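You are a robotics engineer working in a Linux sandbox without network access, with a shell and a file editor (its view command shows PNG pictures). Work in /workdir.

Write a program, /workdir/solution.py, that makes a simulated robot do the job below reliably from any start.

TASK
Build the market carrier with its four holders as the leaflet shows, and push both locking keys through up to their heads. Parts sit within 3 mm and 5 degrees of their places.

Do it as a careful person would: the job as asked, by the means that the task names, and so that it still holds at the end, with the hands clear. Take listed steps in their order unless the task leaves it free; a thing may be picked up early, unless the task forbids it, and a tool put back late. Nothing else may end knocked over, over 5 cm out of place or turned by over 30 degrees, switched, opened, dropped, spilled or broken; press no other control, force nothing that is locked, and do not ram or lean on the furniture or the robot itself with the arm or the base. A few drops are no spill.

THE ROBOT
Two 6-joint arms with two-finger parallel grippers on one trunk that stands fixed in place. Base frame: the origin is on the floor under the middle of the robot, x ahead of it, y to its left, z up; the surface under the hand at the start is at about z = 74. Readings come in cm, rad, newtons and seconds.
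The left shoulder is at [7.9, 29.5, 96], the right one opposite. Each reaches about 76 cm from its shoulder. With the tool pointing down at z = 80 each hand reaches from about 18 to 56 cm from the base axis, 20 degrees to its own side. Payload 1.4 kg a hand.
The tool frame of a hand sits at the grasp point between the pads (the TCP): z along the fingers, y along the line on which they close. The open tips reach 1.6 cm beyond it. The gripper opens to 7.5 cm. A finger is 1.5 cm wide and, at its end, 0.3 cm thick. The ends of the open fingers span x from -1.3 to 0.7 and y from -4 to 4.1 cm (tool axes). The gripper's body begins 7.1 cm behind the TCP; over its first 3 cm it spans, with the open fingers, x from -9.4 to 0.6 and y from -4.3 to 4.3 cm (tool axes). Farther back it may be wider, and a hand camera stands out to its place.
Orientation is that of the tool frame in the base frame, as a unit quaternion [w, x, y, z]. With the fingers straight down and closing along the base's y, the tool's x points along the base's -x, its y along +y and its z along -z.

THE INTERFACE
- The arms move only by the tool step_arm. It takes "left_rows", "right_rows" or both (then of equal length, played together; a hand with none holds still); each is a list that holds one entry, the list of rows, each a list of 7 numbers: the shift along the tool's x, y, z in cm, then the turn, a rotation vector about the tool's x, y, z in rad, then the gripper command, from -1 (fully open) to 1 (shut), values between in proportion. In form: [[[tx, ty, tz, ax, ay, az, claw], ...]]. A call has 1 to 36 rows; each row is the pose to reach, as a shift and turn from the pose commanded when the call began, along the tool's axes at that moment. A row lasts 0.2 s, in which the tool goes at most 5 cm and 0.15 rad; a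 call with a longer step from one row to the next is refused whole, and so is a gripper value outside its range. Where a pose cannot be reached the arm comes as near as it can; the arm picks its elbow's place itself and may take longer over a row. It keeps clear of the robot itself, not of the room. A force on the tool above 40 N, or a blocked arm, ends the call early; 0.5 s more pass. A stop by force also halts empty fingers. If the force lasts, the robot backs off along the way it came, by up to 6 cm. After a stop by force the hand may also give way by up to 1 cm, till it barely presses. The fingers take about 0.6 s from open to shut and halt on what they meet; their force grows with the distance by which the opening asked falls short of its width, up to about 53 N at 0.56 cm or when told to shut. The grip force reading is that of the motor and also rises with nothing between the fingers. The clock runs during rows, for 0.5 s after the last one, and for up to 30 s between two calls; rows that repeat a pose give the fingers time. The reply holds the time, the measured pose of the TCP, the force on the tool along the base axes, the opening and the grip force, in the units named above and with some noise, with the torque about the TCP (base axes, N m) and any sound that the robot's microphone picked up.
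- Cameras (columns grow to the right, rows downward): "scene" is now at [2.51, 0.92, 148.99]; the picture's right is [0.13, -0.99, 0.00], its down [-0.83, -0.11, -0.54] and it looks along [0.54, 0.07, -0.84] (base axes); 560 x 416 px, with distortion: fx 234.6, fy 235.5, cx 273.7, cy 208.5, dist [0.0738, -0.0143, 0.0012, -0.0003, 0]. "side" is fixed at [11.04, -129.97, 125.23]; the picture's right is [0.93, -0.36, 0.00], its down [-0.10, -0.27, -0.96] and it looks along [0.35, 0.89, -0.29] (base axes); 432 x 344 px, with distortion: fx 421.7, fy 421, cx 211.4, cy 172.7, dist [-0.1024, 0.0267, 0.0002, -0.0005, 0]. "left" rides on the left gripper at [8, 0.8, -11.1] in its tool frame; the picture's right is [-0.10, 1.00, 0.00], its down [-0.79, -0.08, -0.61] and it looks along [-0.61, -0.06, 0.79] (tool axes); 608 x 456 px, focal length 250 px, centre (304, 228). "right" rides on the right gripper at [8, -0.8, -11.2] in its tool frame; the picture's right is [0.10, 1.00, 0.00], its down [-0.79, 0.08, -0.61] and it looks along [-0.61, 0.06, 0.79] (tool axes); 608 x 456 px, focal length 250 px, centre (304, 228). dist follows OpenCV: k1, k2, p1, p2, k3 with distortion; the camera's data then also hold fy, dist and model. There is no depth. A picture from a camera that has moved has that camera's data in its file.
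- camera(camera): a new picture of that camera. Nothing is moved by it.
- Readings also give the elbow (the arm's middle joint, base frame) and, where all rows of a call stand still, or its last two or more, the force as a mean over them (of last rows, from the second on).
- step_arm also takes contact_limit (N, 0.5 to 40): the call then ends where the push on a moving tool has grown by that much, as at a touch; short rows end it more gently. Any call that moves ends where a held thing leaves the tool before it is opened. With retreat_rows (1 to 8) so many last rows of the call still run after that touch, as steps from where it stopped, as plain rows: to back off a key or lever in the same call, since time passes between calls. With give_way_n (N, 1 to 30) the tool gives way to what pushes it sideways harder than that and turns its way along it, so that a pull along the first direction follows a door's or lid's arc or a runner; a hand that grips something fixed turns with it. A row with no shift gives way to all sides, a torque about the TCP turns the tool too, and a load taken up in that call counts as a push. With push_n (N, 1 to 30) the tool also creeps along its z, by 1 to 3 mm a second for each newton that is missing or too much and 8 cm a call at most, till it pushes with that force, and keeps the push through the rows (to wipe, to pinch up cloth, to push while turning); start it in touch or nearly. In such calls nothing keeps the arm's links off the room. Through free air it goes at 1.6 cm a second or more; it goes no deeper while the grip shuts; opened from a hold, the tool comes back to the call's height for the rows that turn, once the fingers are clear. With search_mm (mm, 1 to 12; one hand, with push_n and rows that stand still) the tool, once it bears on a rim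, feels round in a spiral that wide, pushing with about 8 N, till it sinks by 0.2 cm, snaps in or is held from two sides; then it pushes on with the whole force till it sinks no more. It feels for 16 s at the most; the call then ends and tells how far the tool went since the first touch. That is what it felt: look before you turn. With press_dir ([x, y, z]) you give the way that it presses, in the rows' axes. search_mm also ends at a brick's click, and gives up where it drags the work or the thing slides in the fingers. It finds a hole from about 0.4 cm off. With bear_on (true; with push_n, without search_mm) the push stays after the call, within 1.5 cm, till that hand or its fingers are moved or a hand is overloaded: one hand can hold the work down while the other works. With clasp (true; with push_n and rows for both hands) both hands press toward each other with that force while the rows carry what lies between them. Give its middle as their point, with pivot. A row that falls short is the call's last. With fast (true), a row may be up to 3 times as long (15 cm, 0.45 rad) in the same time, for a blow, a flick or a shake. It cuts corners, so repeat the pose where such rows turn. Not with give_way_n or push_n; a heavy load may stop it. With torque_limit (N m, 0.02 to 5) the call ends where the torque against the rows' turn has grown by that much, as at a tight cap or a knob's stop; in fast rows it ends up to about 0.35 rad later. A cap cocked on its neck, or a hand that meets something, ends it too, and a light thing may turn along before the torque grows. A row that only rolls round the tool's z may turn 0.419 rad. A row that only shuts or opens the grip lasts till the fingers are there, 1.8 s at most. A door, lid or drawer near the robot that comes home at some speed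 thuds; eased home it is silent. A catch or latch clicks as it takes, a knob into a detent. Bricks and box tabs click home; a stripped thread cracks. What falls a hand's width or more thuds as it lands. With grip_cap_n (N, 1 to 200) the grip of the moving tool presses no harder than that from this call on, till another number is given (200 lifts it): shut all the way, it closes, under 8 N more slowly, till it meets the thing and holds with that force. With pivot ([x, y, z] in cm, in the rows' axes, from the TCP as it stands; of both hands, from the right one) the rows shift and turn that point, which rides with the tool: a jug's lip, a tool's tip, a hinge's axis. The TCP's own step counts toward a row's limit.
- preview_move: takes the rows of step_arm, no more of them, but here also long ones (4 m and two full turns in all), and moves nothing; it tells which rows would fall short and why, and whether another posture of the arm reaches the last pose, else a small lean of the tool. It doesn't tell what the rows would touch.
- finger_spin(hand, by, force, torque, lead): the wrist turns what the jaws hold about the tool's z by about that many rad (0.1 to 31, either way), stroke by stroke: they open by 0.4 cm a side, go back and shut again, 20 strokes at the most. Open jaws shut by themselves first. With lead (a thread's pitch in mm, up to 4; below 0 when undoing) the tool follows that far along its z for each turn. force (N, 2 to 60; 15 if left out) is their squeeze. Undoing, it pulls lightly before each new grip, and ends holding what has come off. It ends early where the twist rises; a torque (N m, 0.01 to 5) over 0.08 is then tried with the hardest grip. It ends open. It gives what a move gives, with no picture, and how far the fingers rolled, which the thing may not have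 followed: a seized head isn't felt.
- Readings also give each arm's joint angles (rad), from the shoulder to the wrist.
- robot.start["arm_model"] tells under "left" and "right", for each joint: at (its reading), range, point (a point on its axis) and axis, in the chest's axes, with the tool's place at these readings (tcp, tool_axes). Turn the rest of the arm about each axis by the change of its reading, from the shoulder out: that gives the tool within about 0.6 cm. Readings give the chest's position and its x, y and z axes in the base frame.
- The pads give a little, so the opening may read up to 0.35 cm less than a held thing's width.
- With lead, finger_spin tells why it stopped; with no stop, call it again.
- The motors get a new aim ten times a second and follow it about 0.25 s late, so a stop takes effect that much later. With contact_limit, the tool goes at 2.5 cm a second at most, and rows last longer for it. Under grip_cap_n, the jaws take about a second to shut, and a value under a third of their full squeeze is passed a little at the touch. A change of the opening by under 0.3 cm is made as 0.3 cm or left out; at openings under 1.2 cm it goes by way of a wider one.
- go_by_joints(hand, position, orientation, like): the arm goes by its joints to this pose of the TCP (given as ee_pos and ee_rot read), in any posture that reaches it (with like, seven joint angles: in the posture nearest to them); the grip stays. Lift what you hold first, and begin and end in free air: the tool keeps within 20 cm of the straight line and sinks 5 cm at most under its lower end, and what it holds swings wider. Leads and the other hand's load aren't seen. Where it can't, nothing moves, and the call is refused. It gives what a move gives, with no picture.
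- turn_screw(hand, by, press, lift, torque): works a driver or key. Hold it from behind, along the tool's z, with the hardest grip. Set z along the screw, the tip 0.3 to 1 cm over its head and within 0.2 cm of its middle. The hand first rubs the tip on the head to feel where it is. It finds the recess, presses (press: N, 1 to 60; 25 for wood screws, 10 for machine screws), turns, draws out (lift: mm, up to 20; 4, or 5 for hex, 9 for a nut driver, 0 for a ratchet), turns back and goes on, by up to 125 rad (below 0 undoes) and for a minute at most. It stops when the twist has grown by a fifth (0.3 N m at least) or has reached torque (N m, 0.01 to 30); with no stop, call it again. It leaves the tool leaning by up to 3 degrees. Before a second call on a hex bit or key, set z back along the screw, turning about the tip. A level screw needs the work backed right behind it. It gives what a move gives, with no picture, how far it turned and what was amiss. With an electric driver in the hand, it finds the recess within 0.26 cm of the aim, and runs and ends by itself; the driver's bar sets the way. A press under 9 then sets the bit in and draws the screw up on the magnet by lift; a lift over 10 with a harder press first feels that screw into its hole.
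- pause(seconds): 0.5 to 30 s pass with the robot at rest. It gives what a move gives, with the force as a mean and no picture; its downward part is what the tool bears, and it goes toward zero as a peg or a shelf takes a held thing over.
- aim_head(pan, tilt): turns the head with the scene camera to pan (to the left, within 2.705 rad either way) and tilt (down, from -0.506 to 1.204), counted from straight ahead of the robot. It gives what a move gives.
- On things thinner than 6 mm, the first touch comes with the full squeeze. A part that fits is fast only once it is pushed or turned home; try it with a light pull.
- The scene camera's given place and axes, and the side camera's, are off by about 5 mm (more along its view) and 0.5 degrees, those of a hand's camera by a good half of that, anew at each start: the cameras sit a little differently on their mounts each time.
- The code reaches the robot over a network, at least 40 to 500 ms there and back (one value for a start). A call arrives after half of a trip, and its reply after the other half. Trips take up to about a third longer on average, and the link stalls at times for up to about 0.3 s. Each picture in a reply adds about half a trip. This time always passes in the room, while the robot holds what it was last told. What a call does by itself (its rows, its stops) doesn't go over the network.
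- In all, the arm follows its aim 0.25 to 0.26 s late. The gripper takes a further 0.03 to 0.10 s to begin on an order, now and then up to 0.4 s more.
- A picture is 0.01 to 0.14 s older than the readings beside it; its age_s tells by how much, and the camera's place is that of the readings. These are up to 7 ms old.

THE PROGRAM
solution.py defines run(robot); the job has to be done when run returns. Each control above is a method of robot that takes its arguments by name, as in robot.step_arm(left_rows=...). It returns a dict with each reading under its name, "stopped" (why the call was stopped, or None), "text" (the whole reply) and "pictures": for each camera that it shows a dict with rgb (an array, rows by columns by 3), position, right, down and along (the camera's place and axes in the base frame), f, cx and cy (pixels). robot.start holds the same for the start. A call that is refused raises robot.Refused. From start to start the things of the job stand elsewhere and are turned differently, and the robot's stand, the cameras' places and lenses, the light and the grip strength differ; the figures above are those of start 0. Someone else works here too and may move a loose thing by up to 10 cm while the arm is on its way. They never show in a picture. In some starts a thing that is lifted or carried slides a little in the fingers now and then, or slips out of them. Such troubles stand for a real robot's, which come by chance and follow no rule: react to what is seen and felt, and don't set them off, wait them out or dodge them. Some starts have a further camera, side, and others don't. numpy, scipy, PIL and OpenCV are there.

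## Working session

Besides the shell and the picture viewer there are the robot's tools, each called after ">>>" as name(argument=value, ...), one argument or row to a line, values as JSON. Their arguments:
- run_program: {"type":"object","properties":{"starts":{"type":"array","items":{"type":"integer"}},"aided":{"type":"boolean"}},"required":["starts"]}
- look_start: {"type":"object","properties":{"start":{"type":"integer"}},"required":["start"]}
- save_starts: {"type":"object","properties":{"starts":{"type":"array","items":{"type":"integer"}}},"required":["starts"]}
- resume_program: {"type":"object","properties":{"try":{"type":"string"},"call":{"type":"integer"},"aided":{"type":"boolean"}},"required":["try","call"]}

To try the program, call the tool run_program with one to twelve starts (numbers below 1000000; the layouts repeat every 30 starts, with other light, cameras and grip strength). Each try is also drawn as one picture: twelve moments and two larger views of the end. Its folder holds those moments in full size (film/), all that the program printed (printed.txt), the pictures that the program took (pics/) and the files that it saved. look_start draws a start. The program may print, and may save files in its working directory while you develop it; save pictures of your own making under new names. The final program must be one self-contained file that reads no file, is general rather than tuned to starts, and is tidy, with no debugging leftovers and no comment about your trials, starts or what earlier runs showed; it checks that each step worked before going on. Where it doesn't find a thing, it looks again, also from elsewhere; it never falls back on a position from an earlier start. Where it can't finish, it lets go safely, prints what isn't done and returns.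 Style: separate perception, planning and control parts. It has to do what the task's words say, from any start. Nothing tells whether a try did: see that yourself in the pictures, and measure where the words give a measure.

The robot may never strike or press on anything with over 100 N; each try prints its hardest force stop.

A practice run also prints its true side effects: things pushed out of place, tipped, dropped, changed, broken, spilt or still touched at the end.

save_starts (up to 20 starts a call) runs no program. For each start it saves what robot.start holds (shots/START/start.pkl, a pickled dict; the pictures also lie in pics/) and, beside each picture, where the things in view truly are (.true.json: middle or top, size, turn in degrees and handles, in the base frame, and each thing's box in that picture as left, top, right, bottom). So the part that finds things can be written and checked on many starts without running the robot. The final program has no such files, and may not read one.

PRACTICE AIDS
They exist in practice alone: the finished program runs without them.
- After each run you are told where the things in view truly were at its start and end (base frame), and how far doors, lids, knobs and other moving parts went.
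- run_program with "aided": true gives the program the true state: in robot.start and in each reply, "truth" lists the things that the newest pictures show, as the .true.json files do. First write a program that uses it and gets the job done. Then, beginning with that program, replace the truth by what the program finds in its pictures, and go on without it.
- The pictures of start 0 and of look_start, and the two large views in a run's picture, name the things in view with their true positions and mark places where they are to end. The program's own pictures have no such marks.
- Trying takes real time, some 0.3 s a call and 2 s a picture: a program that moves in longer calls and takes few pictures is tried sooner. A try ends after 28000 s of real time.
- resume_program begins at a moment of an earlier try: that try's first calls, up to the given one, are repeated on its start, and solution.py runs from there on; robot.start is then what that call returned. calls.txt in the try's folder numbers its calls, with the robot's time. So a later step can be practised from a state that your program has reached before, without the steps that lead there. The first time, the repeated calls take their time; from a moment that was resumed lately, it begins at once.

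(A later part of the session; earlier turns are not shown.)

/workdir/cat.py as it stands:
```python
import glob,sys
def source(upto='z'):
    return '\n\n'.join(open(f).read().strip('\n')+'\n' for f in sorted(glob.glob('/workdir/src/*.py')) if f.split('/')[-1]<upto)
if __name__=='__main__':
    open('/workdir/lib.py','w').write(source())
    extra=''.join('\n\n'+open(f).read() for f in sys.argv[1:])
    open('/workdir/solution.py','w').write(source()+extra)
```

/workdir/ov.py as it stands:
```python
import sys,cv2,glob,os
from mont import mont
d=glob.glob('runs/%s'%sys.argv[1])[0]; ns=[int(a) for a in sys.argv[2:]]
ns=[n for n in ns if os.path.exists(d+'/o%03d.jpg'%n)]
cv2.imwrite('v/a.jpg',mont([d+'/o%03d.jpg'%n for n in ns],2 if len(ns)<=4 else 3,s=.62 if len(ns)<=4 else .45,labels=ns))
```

```bash
cd /workdir && python3 ov.py 033_start36 476 477 478 479; cat src/d2_finder.py
```

```text
# ======================================================================================
# Perception: finding parts whose places aren't known
# ======================================================================================

class Outlook:
    """A picture made ready for a search: how deep it sees, and where it shows nothing but table."""

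    CELL, FAR = 4, 160.0

    def __init__(self, scene, picture):
        self.picture, self.pose = picture, picture.pose
        self.screens = [s for group in scene.screens(picture).values() for s in group]
        grid = np.stack(np.meshgrid(*[np.arange(self.CELL / 2, n + self.CELL / 2, self.CELL) for n in picture.size]), -1)
        self.ends = apply(self.pose, picture.rays(grid) * self.FAR)
        self.depth = np.full(grid.shape[:2], self.FAR)
        self.cover(scene.robot_screens(picture))
        robot = cv2.dilate(np.uint8(self.depth < self.FAR), np.ones((3, 3)))
        robot = np.kron(robot, np.ones((self.CELL, self.CELL)))[:picture.size[1], :picture.size[0]] > 0
        self.bareness = cv2.distanceTransform(np.uint8((picture.warmth < 0.045) & ~robot), cv2.DIST_L2, 3)
        self.cover(scene.furniture + [(t.shape, scene.pose(t, picture.postures), 0.1) for t in scene.known()])

    def cover(self, screens):
        for solid, T, margin in screens:
            back = inverse(T)
            entry = solid.entry(apply(back, self.pose[:3, 3]), apply(back, self.ends), margin)
            self.depth = np.minimum(self.depth, entry.reshape(self.depth.shape) * self.FAR)

    def locate(self, points):
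        """Pixels and depths of points in the base frame, and whether the picture has them in sight."""
        back = np.float32(inverse(self.pose))
        local = (np.float32(points).reshape(-1, 3) @ back[:3, :3].T + back[:3, 3]).reshape(points.shape)
        pixels = self.picture.project(local)
        framed = self.picture.within(pixels) & (local[..., 2] > 3)
        rows, columns = self.picture.cells(pixels)
        return pixels, local[..., 2], framed, framed & (local[..., 2] < self.depth[rows // self.CELL, columns // self.CELL])


class Relief:
    """Points in space on which the hand cameras' pictures agree, found by laying them on one level plane after the other."""

    CELL, RISE, WINDOW = 0.14, 0.25, 2.2

    def __init__(self, outlooks, bounds):
        (x0, x1), (y0, y1) = bounds
        self.cells = np.float32(np.meshgrid(np.arange((x1 - x0) / self.CELL), np.arange((y1 - y0) / self.CELL)))
        self.views = [(outlook, self.maps(outlook)) for outlook in outlooks if outlook.picture.camera in SIDE]
        best, heights = np.zeros((2, *self.cells.shape[1:]))
        for z in np.arange(TABLE_TOP - 0.25, TABLE_TOP + 26, self.RISE):
            agreement = self.agreement(np.array([[self.CELL, 0, x0], [0, self.CELL, y0], [0, 0, z], [0, 0, 1]]))
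            best, heights = np.maximum(best, agreement), np.where(agreement > best, z, heights)
        points = np.stack([x0 + self.CELL * self.cells[0], y0 + self.CELL * self.cells[1], heights], -1)
        self.points = points[(best > 0.55) & (heights > TABLE_TOP + 0.4)]

    @staticmethod
    def maps(outlook):
        level = np.log(cv2.GaussianBlur(outlook.picture.colour, (0, 0), 0.6) + 14).mean(2)
        depth = np.kron(outlook.depth, np.ones((outlook.CELL, outlook.CELL)))[:len(level), :len(level[0])]
        return np.float32(np.dstack([level - cv2.GaussianBlur(level, (0, 0), 2.5), depth, outlook.bareness]))

    def agreement(self, plane):
        """The mean correlation of the pictures' textures on the plane; 0 where they look through it at the table."""
        total, energy, count, against = np.zeros((4, *self.cells.shape[1:]), np.float32)
        for outlook, maps in self.views:
            local = np.float32(inverse(outlook.pose) @ plane)[:3]
            texture, depth, bareness = cv2.split(cv2.warpPerspective(maps, outlook.picture.matrix @ local, total.shape[::-1],
                                                                     flags=cv2.INTER_LINEAR | cv2.WARP_INVERSE_MAP))
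            deep = local[2, 0] * self.cells[0] + local[2, 1] * self.cells[1] + local[2, 2]
            shown = (deep > 8) & (deep < np.minimum(depth + 1, 65))
            texture *= shown / np.sqrt(cv2.GaussianBlur(texture * texture, (0, 0), self.WINDOW) + 0.008 ** 2)
            total += texture
            energy += texture * texture
            count += shown
            against += shown & (bareness > 3)
        correlation = (total * total - energy) / np.maximum(count * (count - 1), 6)
        return cv2.GaussianBlur(correlation, (0, 0), self.WINDOW) * (against <= count // 6)

    def explain(self, solid, T):
        near = np.flatnonzero(np.linalg.norm(self.points - apply(T, solid.middle), axis=1) < solid.radius + 1)
        self.points = np.delete(self.points, near[solid.distance(apply(inverse(T), self.points[near])) < 0.55], 0)

    def heaps(self):
        """The largest groups of points that lie close together, thinned out."""
        points = self.points[np.unique(np.floor(self.points / 0.35), axis=0, return_index=True)[1]]
        if not len(points):
            return []
        tree = cKDTree(points)
        labels = connected_components(tree.sparse_distance_matrix(tree, 1.6))[1]
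        sizes = np.bincount(labels)
        return [points[labels == label] for label in np.argsort(-sizes)[:4] if sizes[label] >= 15]


GRAIN = 0.25
FLIPS = np.array([EYE, *(turn(axis, angle) for axis in range(3) for angle in np.arange(1, 4) * np.pi / 2)])


@functools.cache
def distance_field(shape):
    """The corner of a grid around the shape, and at each of its points the distance's slope and the distance."""
    corner = shape.low - 2.5
    grid = np.stack(np.meshgrid(*[np.arange(a, b + 2.5, GRAIN) for a, b in zip(corner, shape.high)], indexing="ij"), -1)
    distance = np.array([shape.distance(slab.reshape(-1, 3)).reshape(slab.shape[:2]) for slab in grid])
    return corner, np.float32(np.stack([*np.gradient(distance, GRAIN), distance], -1))


def surface_near(shape, points):
    """For points in the shape's frame: the normal of the surface next to each, and the distance from it."""
    corner, field = distance_field(shape)
    cells = np.clip(np.round((points - corner) / GRAIN).astype(int), 0, np.subtract(field.shape[:3], 1))
    near = field[cells[..., 0], cells[..., 1], cells[..., 2]]
    return near[..., :3], near[..., 3] + (near[..., :3] * (points - corner - GRAIN * cells)).sum(-1)


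def draped(shape, heap, rng, count=3000):
    """Poses at which the shape's upper side meets the heap of points, from random beginnings."""
    heap = heap[spread_out(heap, 120)]
    tilts = rng.normal(size=(count, 3)) * rng.choice((0.1, 0.35, 1.0), (count, 1))
    poses = (turn(2, rng.uniform(0, 2 * np.pi, count)) @ from_vector(np.c_[0 * tilts, tilts])
             @ rng.choice(shape.rests, count))
    poses[:, :3, 3] += rng.choice(heap, count) - (poses @ np.c_[rng.choice(shape.edges, count), np.ones(count)][..., None])[:, :3, 0]
    damping = np.diag(np.repeat((0.3, 0.1 * shape.radius ** 2), 3))
    for reach in (2.0, 2.0, 1.4, 1.0, 0.8, 0.6, 0.5, 0.45, 0.45):
        local = apply(inverse(poses), heap)
        normals, distances = surface_near(shape, local)
        weights = np.maximum(1 - (distances / reach) ** 2, 0) ** 2 * ((normals * poses[:, None, 2, :3]).sum(-1) > -0.45)
        rows = np.concatenate([normals, np.cross(local - shape.middle, normals)], -1)
        weighted = np.swapaxes(rows * weights[..., None], 1, 2)
        steps = np.linalg.solve(weighted @ rows + damping, weighted @ distances[..., None])[..., 0]
        poses = poses @ shift(*shape.middle) @ from_vector(steps) @ shift(*-shape.middle)
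        poses = poses[np.argsort(-weights.sum(1))[:max(600, int(0.8 * len(poses)))]]
    return poses


@functools.cache
def template(shape):
    """Some edge points of a shape, directions to see it from, and which points show from each."""
    chosen = spread_out(shape.edges, int(30 + 6 * shape.radius))
    sides = unit(np.random.default_rng(0).normal(size=(2000, 3)))
    sides = sides[spread_out(sides, 120)]
    shown = np.array([np.isinf(shape.entry(shape.middle + 60 * side, shape.edges[chosen])) for side in sides])
    return shape.edges[chosen], shape.directions[chosen], sides, shown


class Finder:
    """Searches some pictures for parts: by colour or relief first, then by edges, then by a close fit."""

    STEP = 0.6

    def __init__(self, scene, pictures, bounds, rejected=()):
        self.scene, self.bounds, self.rejected = scene, bounds, rejected
        self.outlooks = [Outlook(scene, picture) for picture in pictures]
        self.grid = np.stack(np.meshgrid(*[np.arange(a, b, self.STEP) for a, b in bounds], [0.0], indexing="ij"), -1)[:, :, 0]
        self.layers = {}

    def admit(self, thing):
        """A thing that has just been found hides what is behind it."""
        screens = [(thing.shape, self.scene.pose(thing), -0.01)]
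        for outlook in self.outlooks:
            outlook.cover(screens)
            outlook.screens += screens
        self.layers = {}

    def layer(self, height):
        """For the grid at about this height: the share of pictures that show unexplained wood; -inf where none can be."""
        index = round(height / self.STEP)
        if index not in self.layers:
            points = self.grid + UP * index * self.STEP
            framed, against, shown, support = np.zeros((4, *self.grid.shape[:2]))
            for outlook in self.outlooks:
                pixels, deep, inside, in_sight = outlook.locate(points)
                cells = outlook.picture.cells(pixels)
                framed += inside
                against += inside & (outlook.bareness[cells] > 1 + 0.7 * outlook.picture.focal[0] / np.maximum(deep, 3))
                shown += in_sight
                explained = outlook.depth[cells[0] // outlook.CELL, cells[1] // outlook.CELL] < outlook.FAR
                support += in_sight * np.clip((outlook.picture.warmth[cells] - 0.04) / 0.1, 0, 1) * (1 - 0.55 * explained)
            possible = against <= framed // 6
            for thing in self.scene.known():
                local = apply(inverse(self.scene.pose(thing)), points[possible])
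                possible[possible] = ((local < thing.shape.low + 0.5) | (local > thing.shape.high - 0.5)).any(1)
            self.layers[index] = np.where(possible, support / (shown + 0.5), -np.inf)
        return self.layers[index]

    def candidates(self, shape, rest):
        """Poses of the resting shape that the pictures' colours allow."""
        middle = apply(rest, shape.middle)
        rest = shift(-middle[0], -middle[1], TABLE_TOP) @ rest
        reach = np.linalg.norm(apply(rest, shape.corners)[:, :2], axis=1).max()
        sweep = np.pi if len(shape.twins) > 1 and abs(rest[2, 2]) > 0.99 else 2 * np.pi
        border, (rows, columns) = int(reach / self.STEP) + 2, self.grid.shape[:2]
        layers = [np.pad(self.layer(z), border, constant_values=-np.inf) for z in apply(rest, shape.inner)[:, 2]]
        turned = turn(2, np.linspace(0, sweep, int(sweep * reach / 0.8) + 1, endpoint=False)) @ rest
        offsets = np.round(apply(turned, shape.inner)[..., :2] / self.STEP).astype(int) + border
        merits = np.array([sum(layer[i:i + rows, j:j + columns] for layer, (i, j) in zip(layers, row)) for row in offsets])
        best = np.argsort(-merits, None)[:min(8000, (merits > 0.3 * len(layers)).sum())]
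        which, row, column = np.unravel_index(best, merits.shape)
        return turn(2, np.zeros(len(best)), self.grid[row, column]) @ turned[which]

    def relief(self):
        return Relief(self.outlooks, self.bounds)

    def solids(self):
        return [(t.shape, self.scene.pose(t)) for t in self.scene.known()] + [item[:2] for item in self.scene.furniture]

    def sunk(self, shape, poses):
        """How deep the shape at each pose would lie in the table or in a known thing."""
        points = apply(poses, np.vstack([shape.inner, shape.spheres[::2, :3]]))
        depths = TABLE_TOP - points[..., 2].min(1)
        for thing in self.scene.known():
            T = self.scene.pose(thing)
            near = np.linalg.norm(apply(poses, shape.middle) - apply(T, thing.shape.middle), axis=1) < shape.radius + thing.shape.radius
            if near.any():
                depths[near] = np.maximum(depths[near], -surface_near(thing.shape, apply(inverse(T), points[near]))[1].min(1))
        return depths

    def perches(self, shape):
        """Poses of the shape, in any attitude and on anything, that the relief and the pictures' edges suggest."""
        for solid, T in self.solids():
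            self.relief.explain(solid, T)
        rng, middle = self.scene.rng, shift(*shape.middle)
        poses = np.vstack([np.zeros((0, 4, 4))] + [draped(shape, heap, rng) for heap in self.relief.heaps()])
        for count, step in ((80, 0.45), (40, 0.3), (20, 0.2), (10, 0.12)):
            poses = poses[self.sunk(shape, poses) < 0.3 + step]
            poses = distinct(shape, poses[np.argsort(-self.likeness(shape, poses, 2))], 1.0, count)
            moves = np.vstack([FLIPS, from_vector(step * shape.wobble * rng.normal(size=(60, 6)))])
            poses = (poses[:, None] @ middle @ moves @ inverse(middle)).reshape(-1, 4, 4)
        return poses[self.sunk(shape, poses) < 0.45]

    def likeness(self, shape, poses, every):
        points, directions, sides, shown = template(shape)
        out = np.zeros(len(poses))
        for i in range(0, len(poses), 2000):
            T = poses[i:i + 2000]
            here, beyond = apply(T, points[::every]), apply(T, (points + 0.1 * directions)[::every])
            for outlook in self.outlooks:
                pixels, deep, _, in_sight = outlook.locate(here)
                tangents = outlook.locate(beyond)[0] - pixels
                side = (apply(inverse(T), outlook.pose[:3, 3]) - shape.middle) @ sides.T
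                near = outlook.picture.nearness(pixels, tangents, 2.0)
                out[i:i + 2000] += ((near - 0.35) * in_sight * shown[side.argmax(1), ::every]).sum(1)
        return out

    def fit(self, shape, T, spreads, own_axes=False):
        """The close fit of the shape near T, with these spreads along the base's axes or its own: (pose, fit)."""
        sights = [s for o in self.outlooks for s in [Sight(o.picture, o.pose, shape, T, o.screens)] if len(s) >= 6]
        if not sights:
            return T, None
        rows = adjoint(shift(*shape.middle) if own_axes else inverse(T) @ shift(*apply(T, shape.middle))) * spreads
        fit = Fit(sights, rows @ rows.T, self.scene.rng)
        return T @ from_vector(fit.motion), fit

    def ruled_out(self, shape, T):
        """Whether the shape at T would stand in another thing, or on nothing, or where it has turned out not to be."""
        return (any(solid.distance(apply(inverse(place) @ T, shape.inner)).min() < -0.15 for solid, place in self.solids())
                or self.sunk(shape, T[None])[0] < -0.9
                or any(other is shape and mismatch(shape, T, place) < 2 for other, place in self.rejected))

    def judged(self, shape, poses, *freedom):
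        """Yields (merit, pose) for those of the likeliest poses that stand a close fit."""
        likeness = self.likeness(shape, poses, 1)
        for start in distinct(shape, poses[np.argsort(-likeness)[:(likeness > 0).sum()]], 1.3, 6):
            T, fit = self.fit(shape, start, *freedom)
            if fit and fit.count >= 30 and fit.share > 0.55 and fit.stands() and not self.ruled_out(shape, T):
                yield fit.hits - 0.5 * fit.count, T

    def find(self, shape, anyhow=False):
        """Yields poses at which the pictures show the shape, standing or anyhow, the clearest first. Admit each before the next."""
        poses = np.vstack([self.candidates(shape, rest) for rest in (shape.rests if anyhow else shape.rests[:1])])
        poses = poses[np.argsort(-self.likeness(shape, poses, 3))[:1200]]
        while True:
            found = list(self.judged(shape, poses, np.array([0.35, 0.35, 0.08, 0.01, 0.01, 0.5 / shape.radius])))
            if anyhow:
                found += self.judged(shape, self.perches(shape), 0.15 * shape.wobble, True)
            if not found:
                return
            T = max(found, key=lambda item: item[0])[1]
            yield T
            poses = poses[np.linalg.norm(apply(poses, shape.middle) - apply(T, shape.middle), axis=1) > 1.5]


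def distinct(shape, poses, apart, count):
    """The first so many of the poses that are this far apart."""
    kept = np.zeros((0, 4, 4))
    while len(poses) and len(kept) < count:
        kept, poses = np.vstack([kept, poses[:1]]), poses[mismatch(shape, poses, poses[0]) > apart]
    return kept


def mismatch(shape, poses, T):
    """How far the shape's corners at the pose(s) lie from those at T or at its twin."""
    corners = cuboid(*np.c_[shape.low, shape.high])
    return np.min([np.linalg.norm(apply(poses, corners) - apply(T @ twin, corners), axis=-1).max(-1)
                   for twin in shape.twins], 0)
```

View /workdir/v/a.jpg

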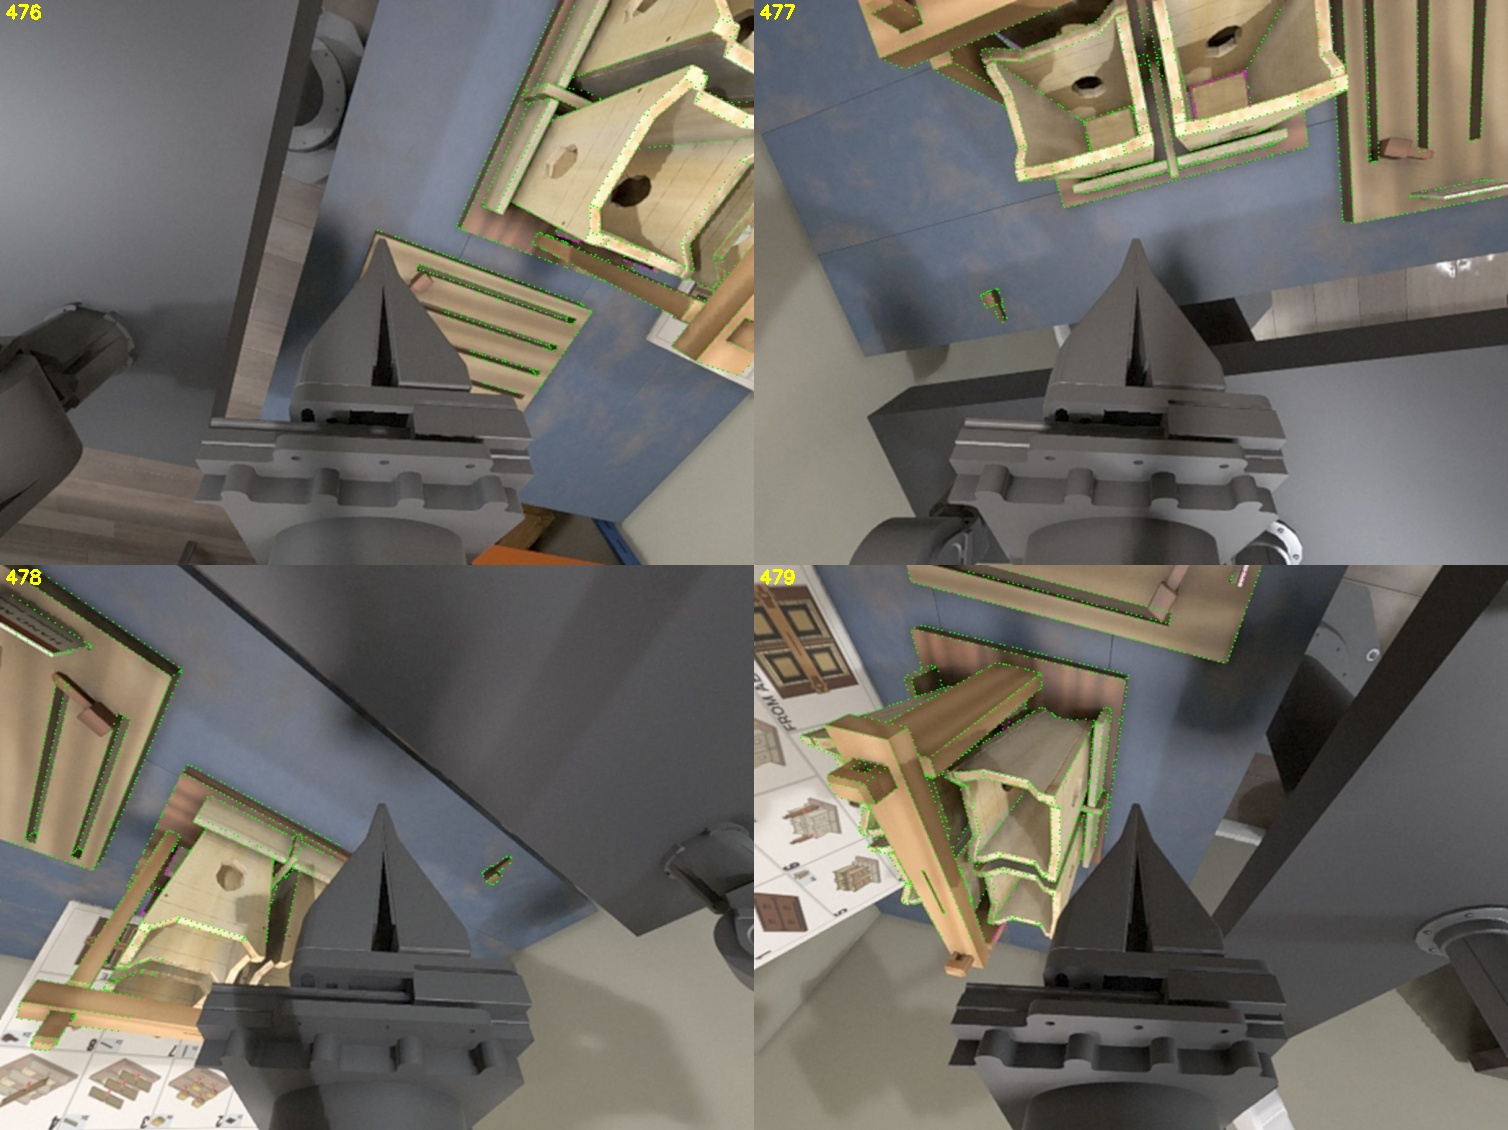

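```bash
cd /workdir && python3 lint.py && python3 cat.py dev.py && grep -c DROP solution.py; python3 -c "import solution"; df -h . | tail -1; du -sh runs
```

```text
undefined set() set() unused set() long lines 2
0
/dev/vda        252G  5.2G   77G   7% /
3.6G	runs
```

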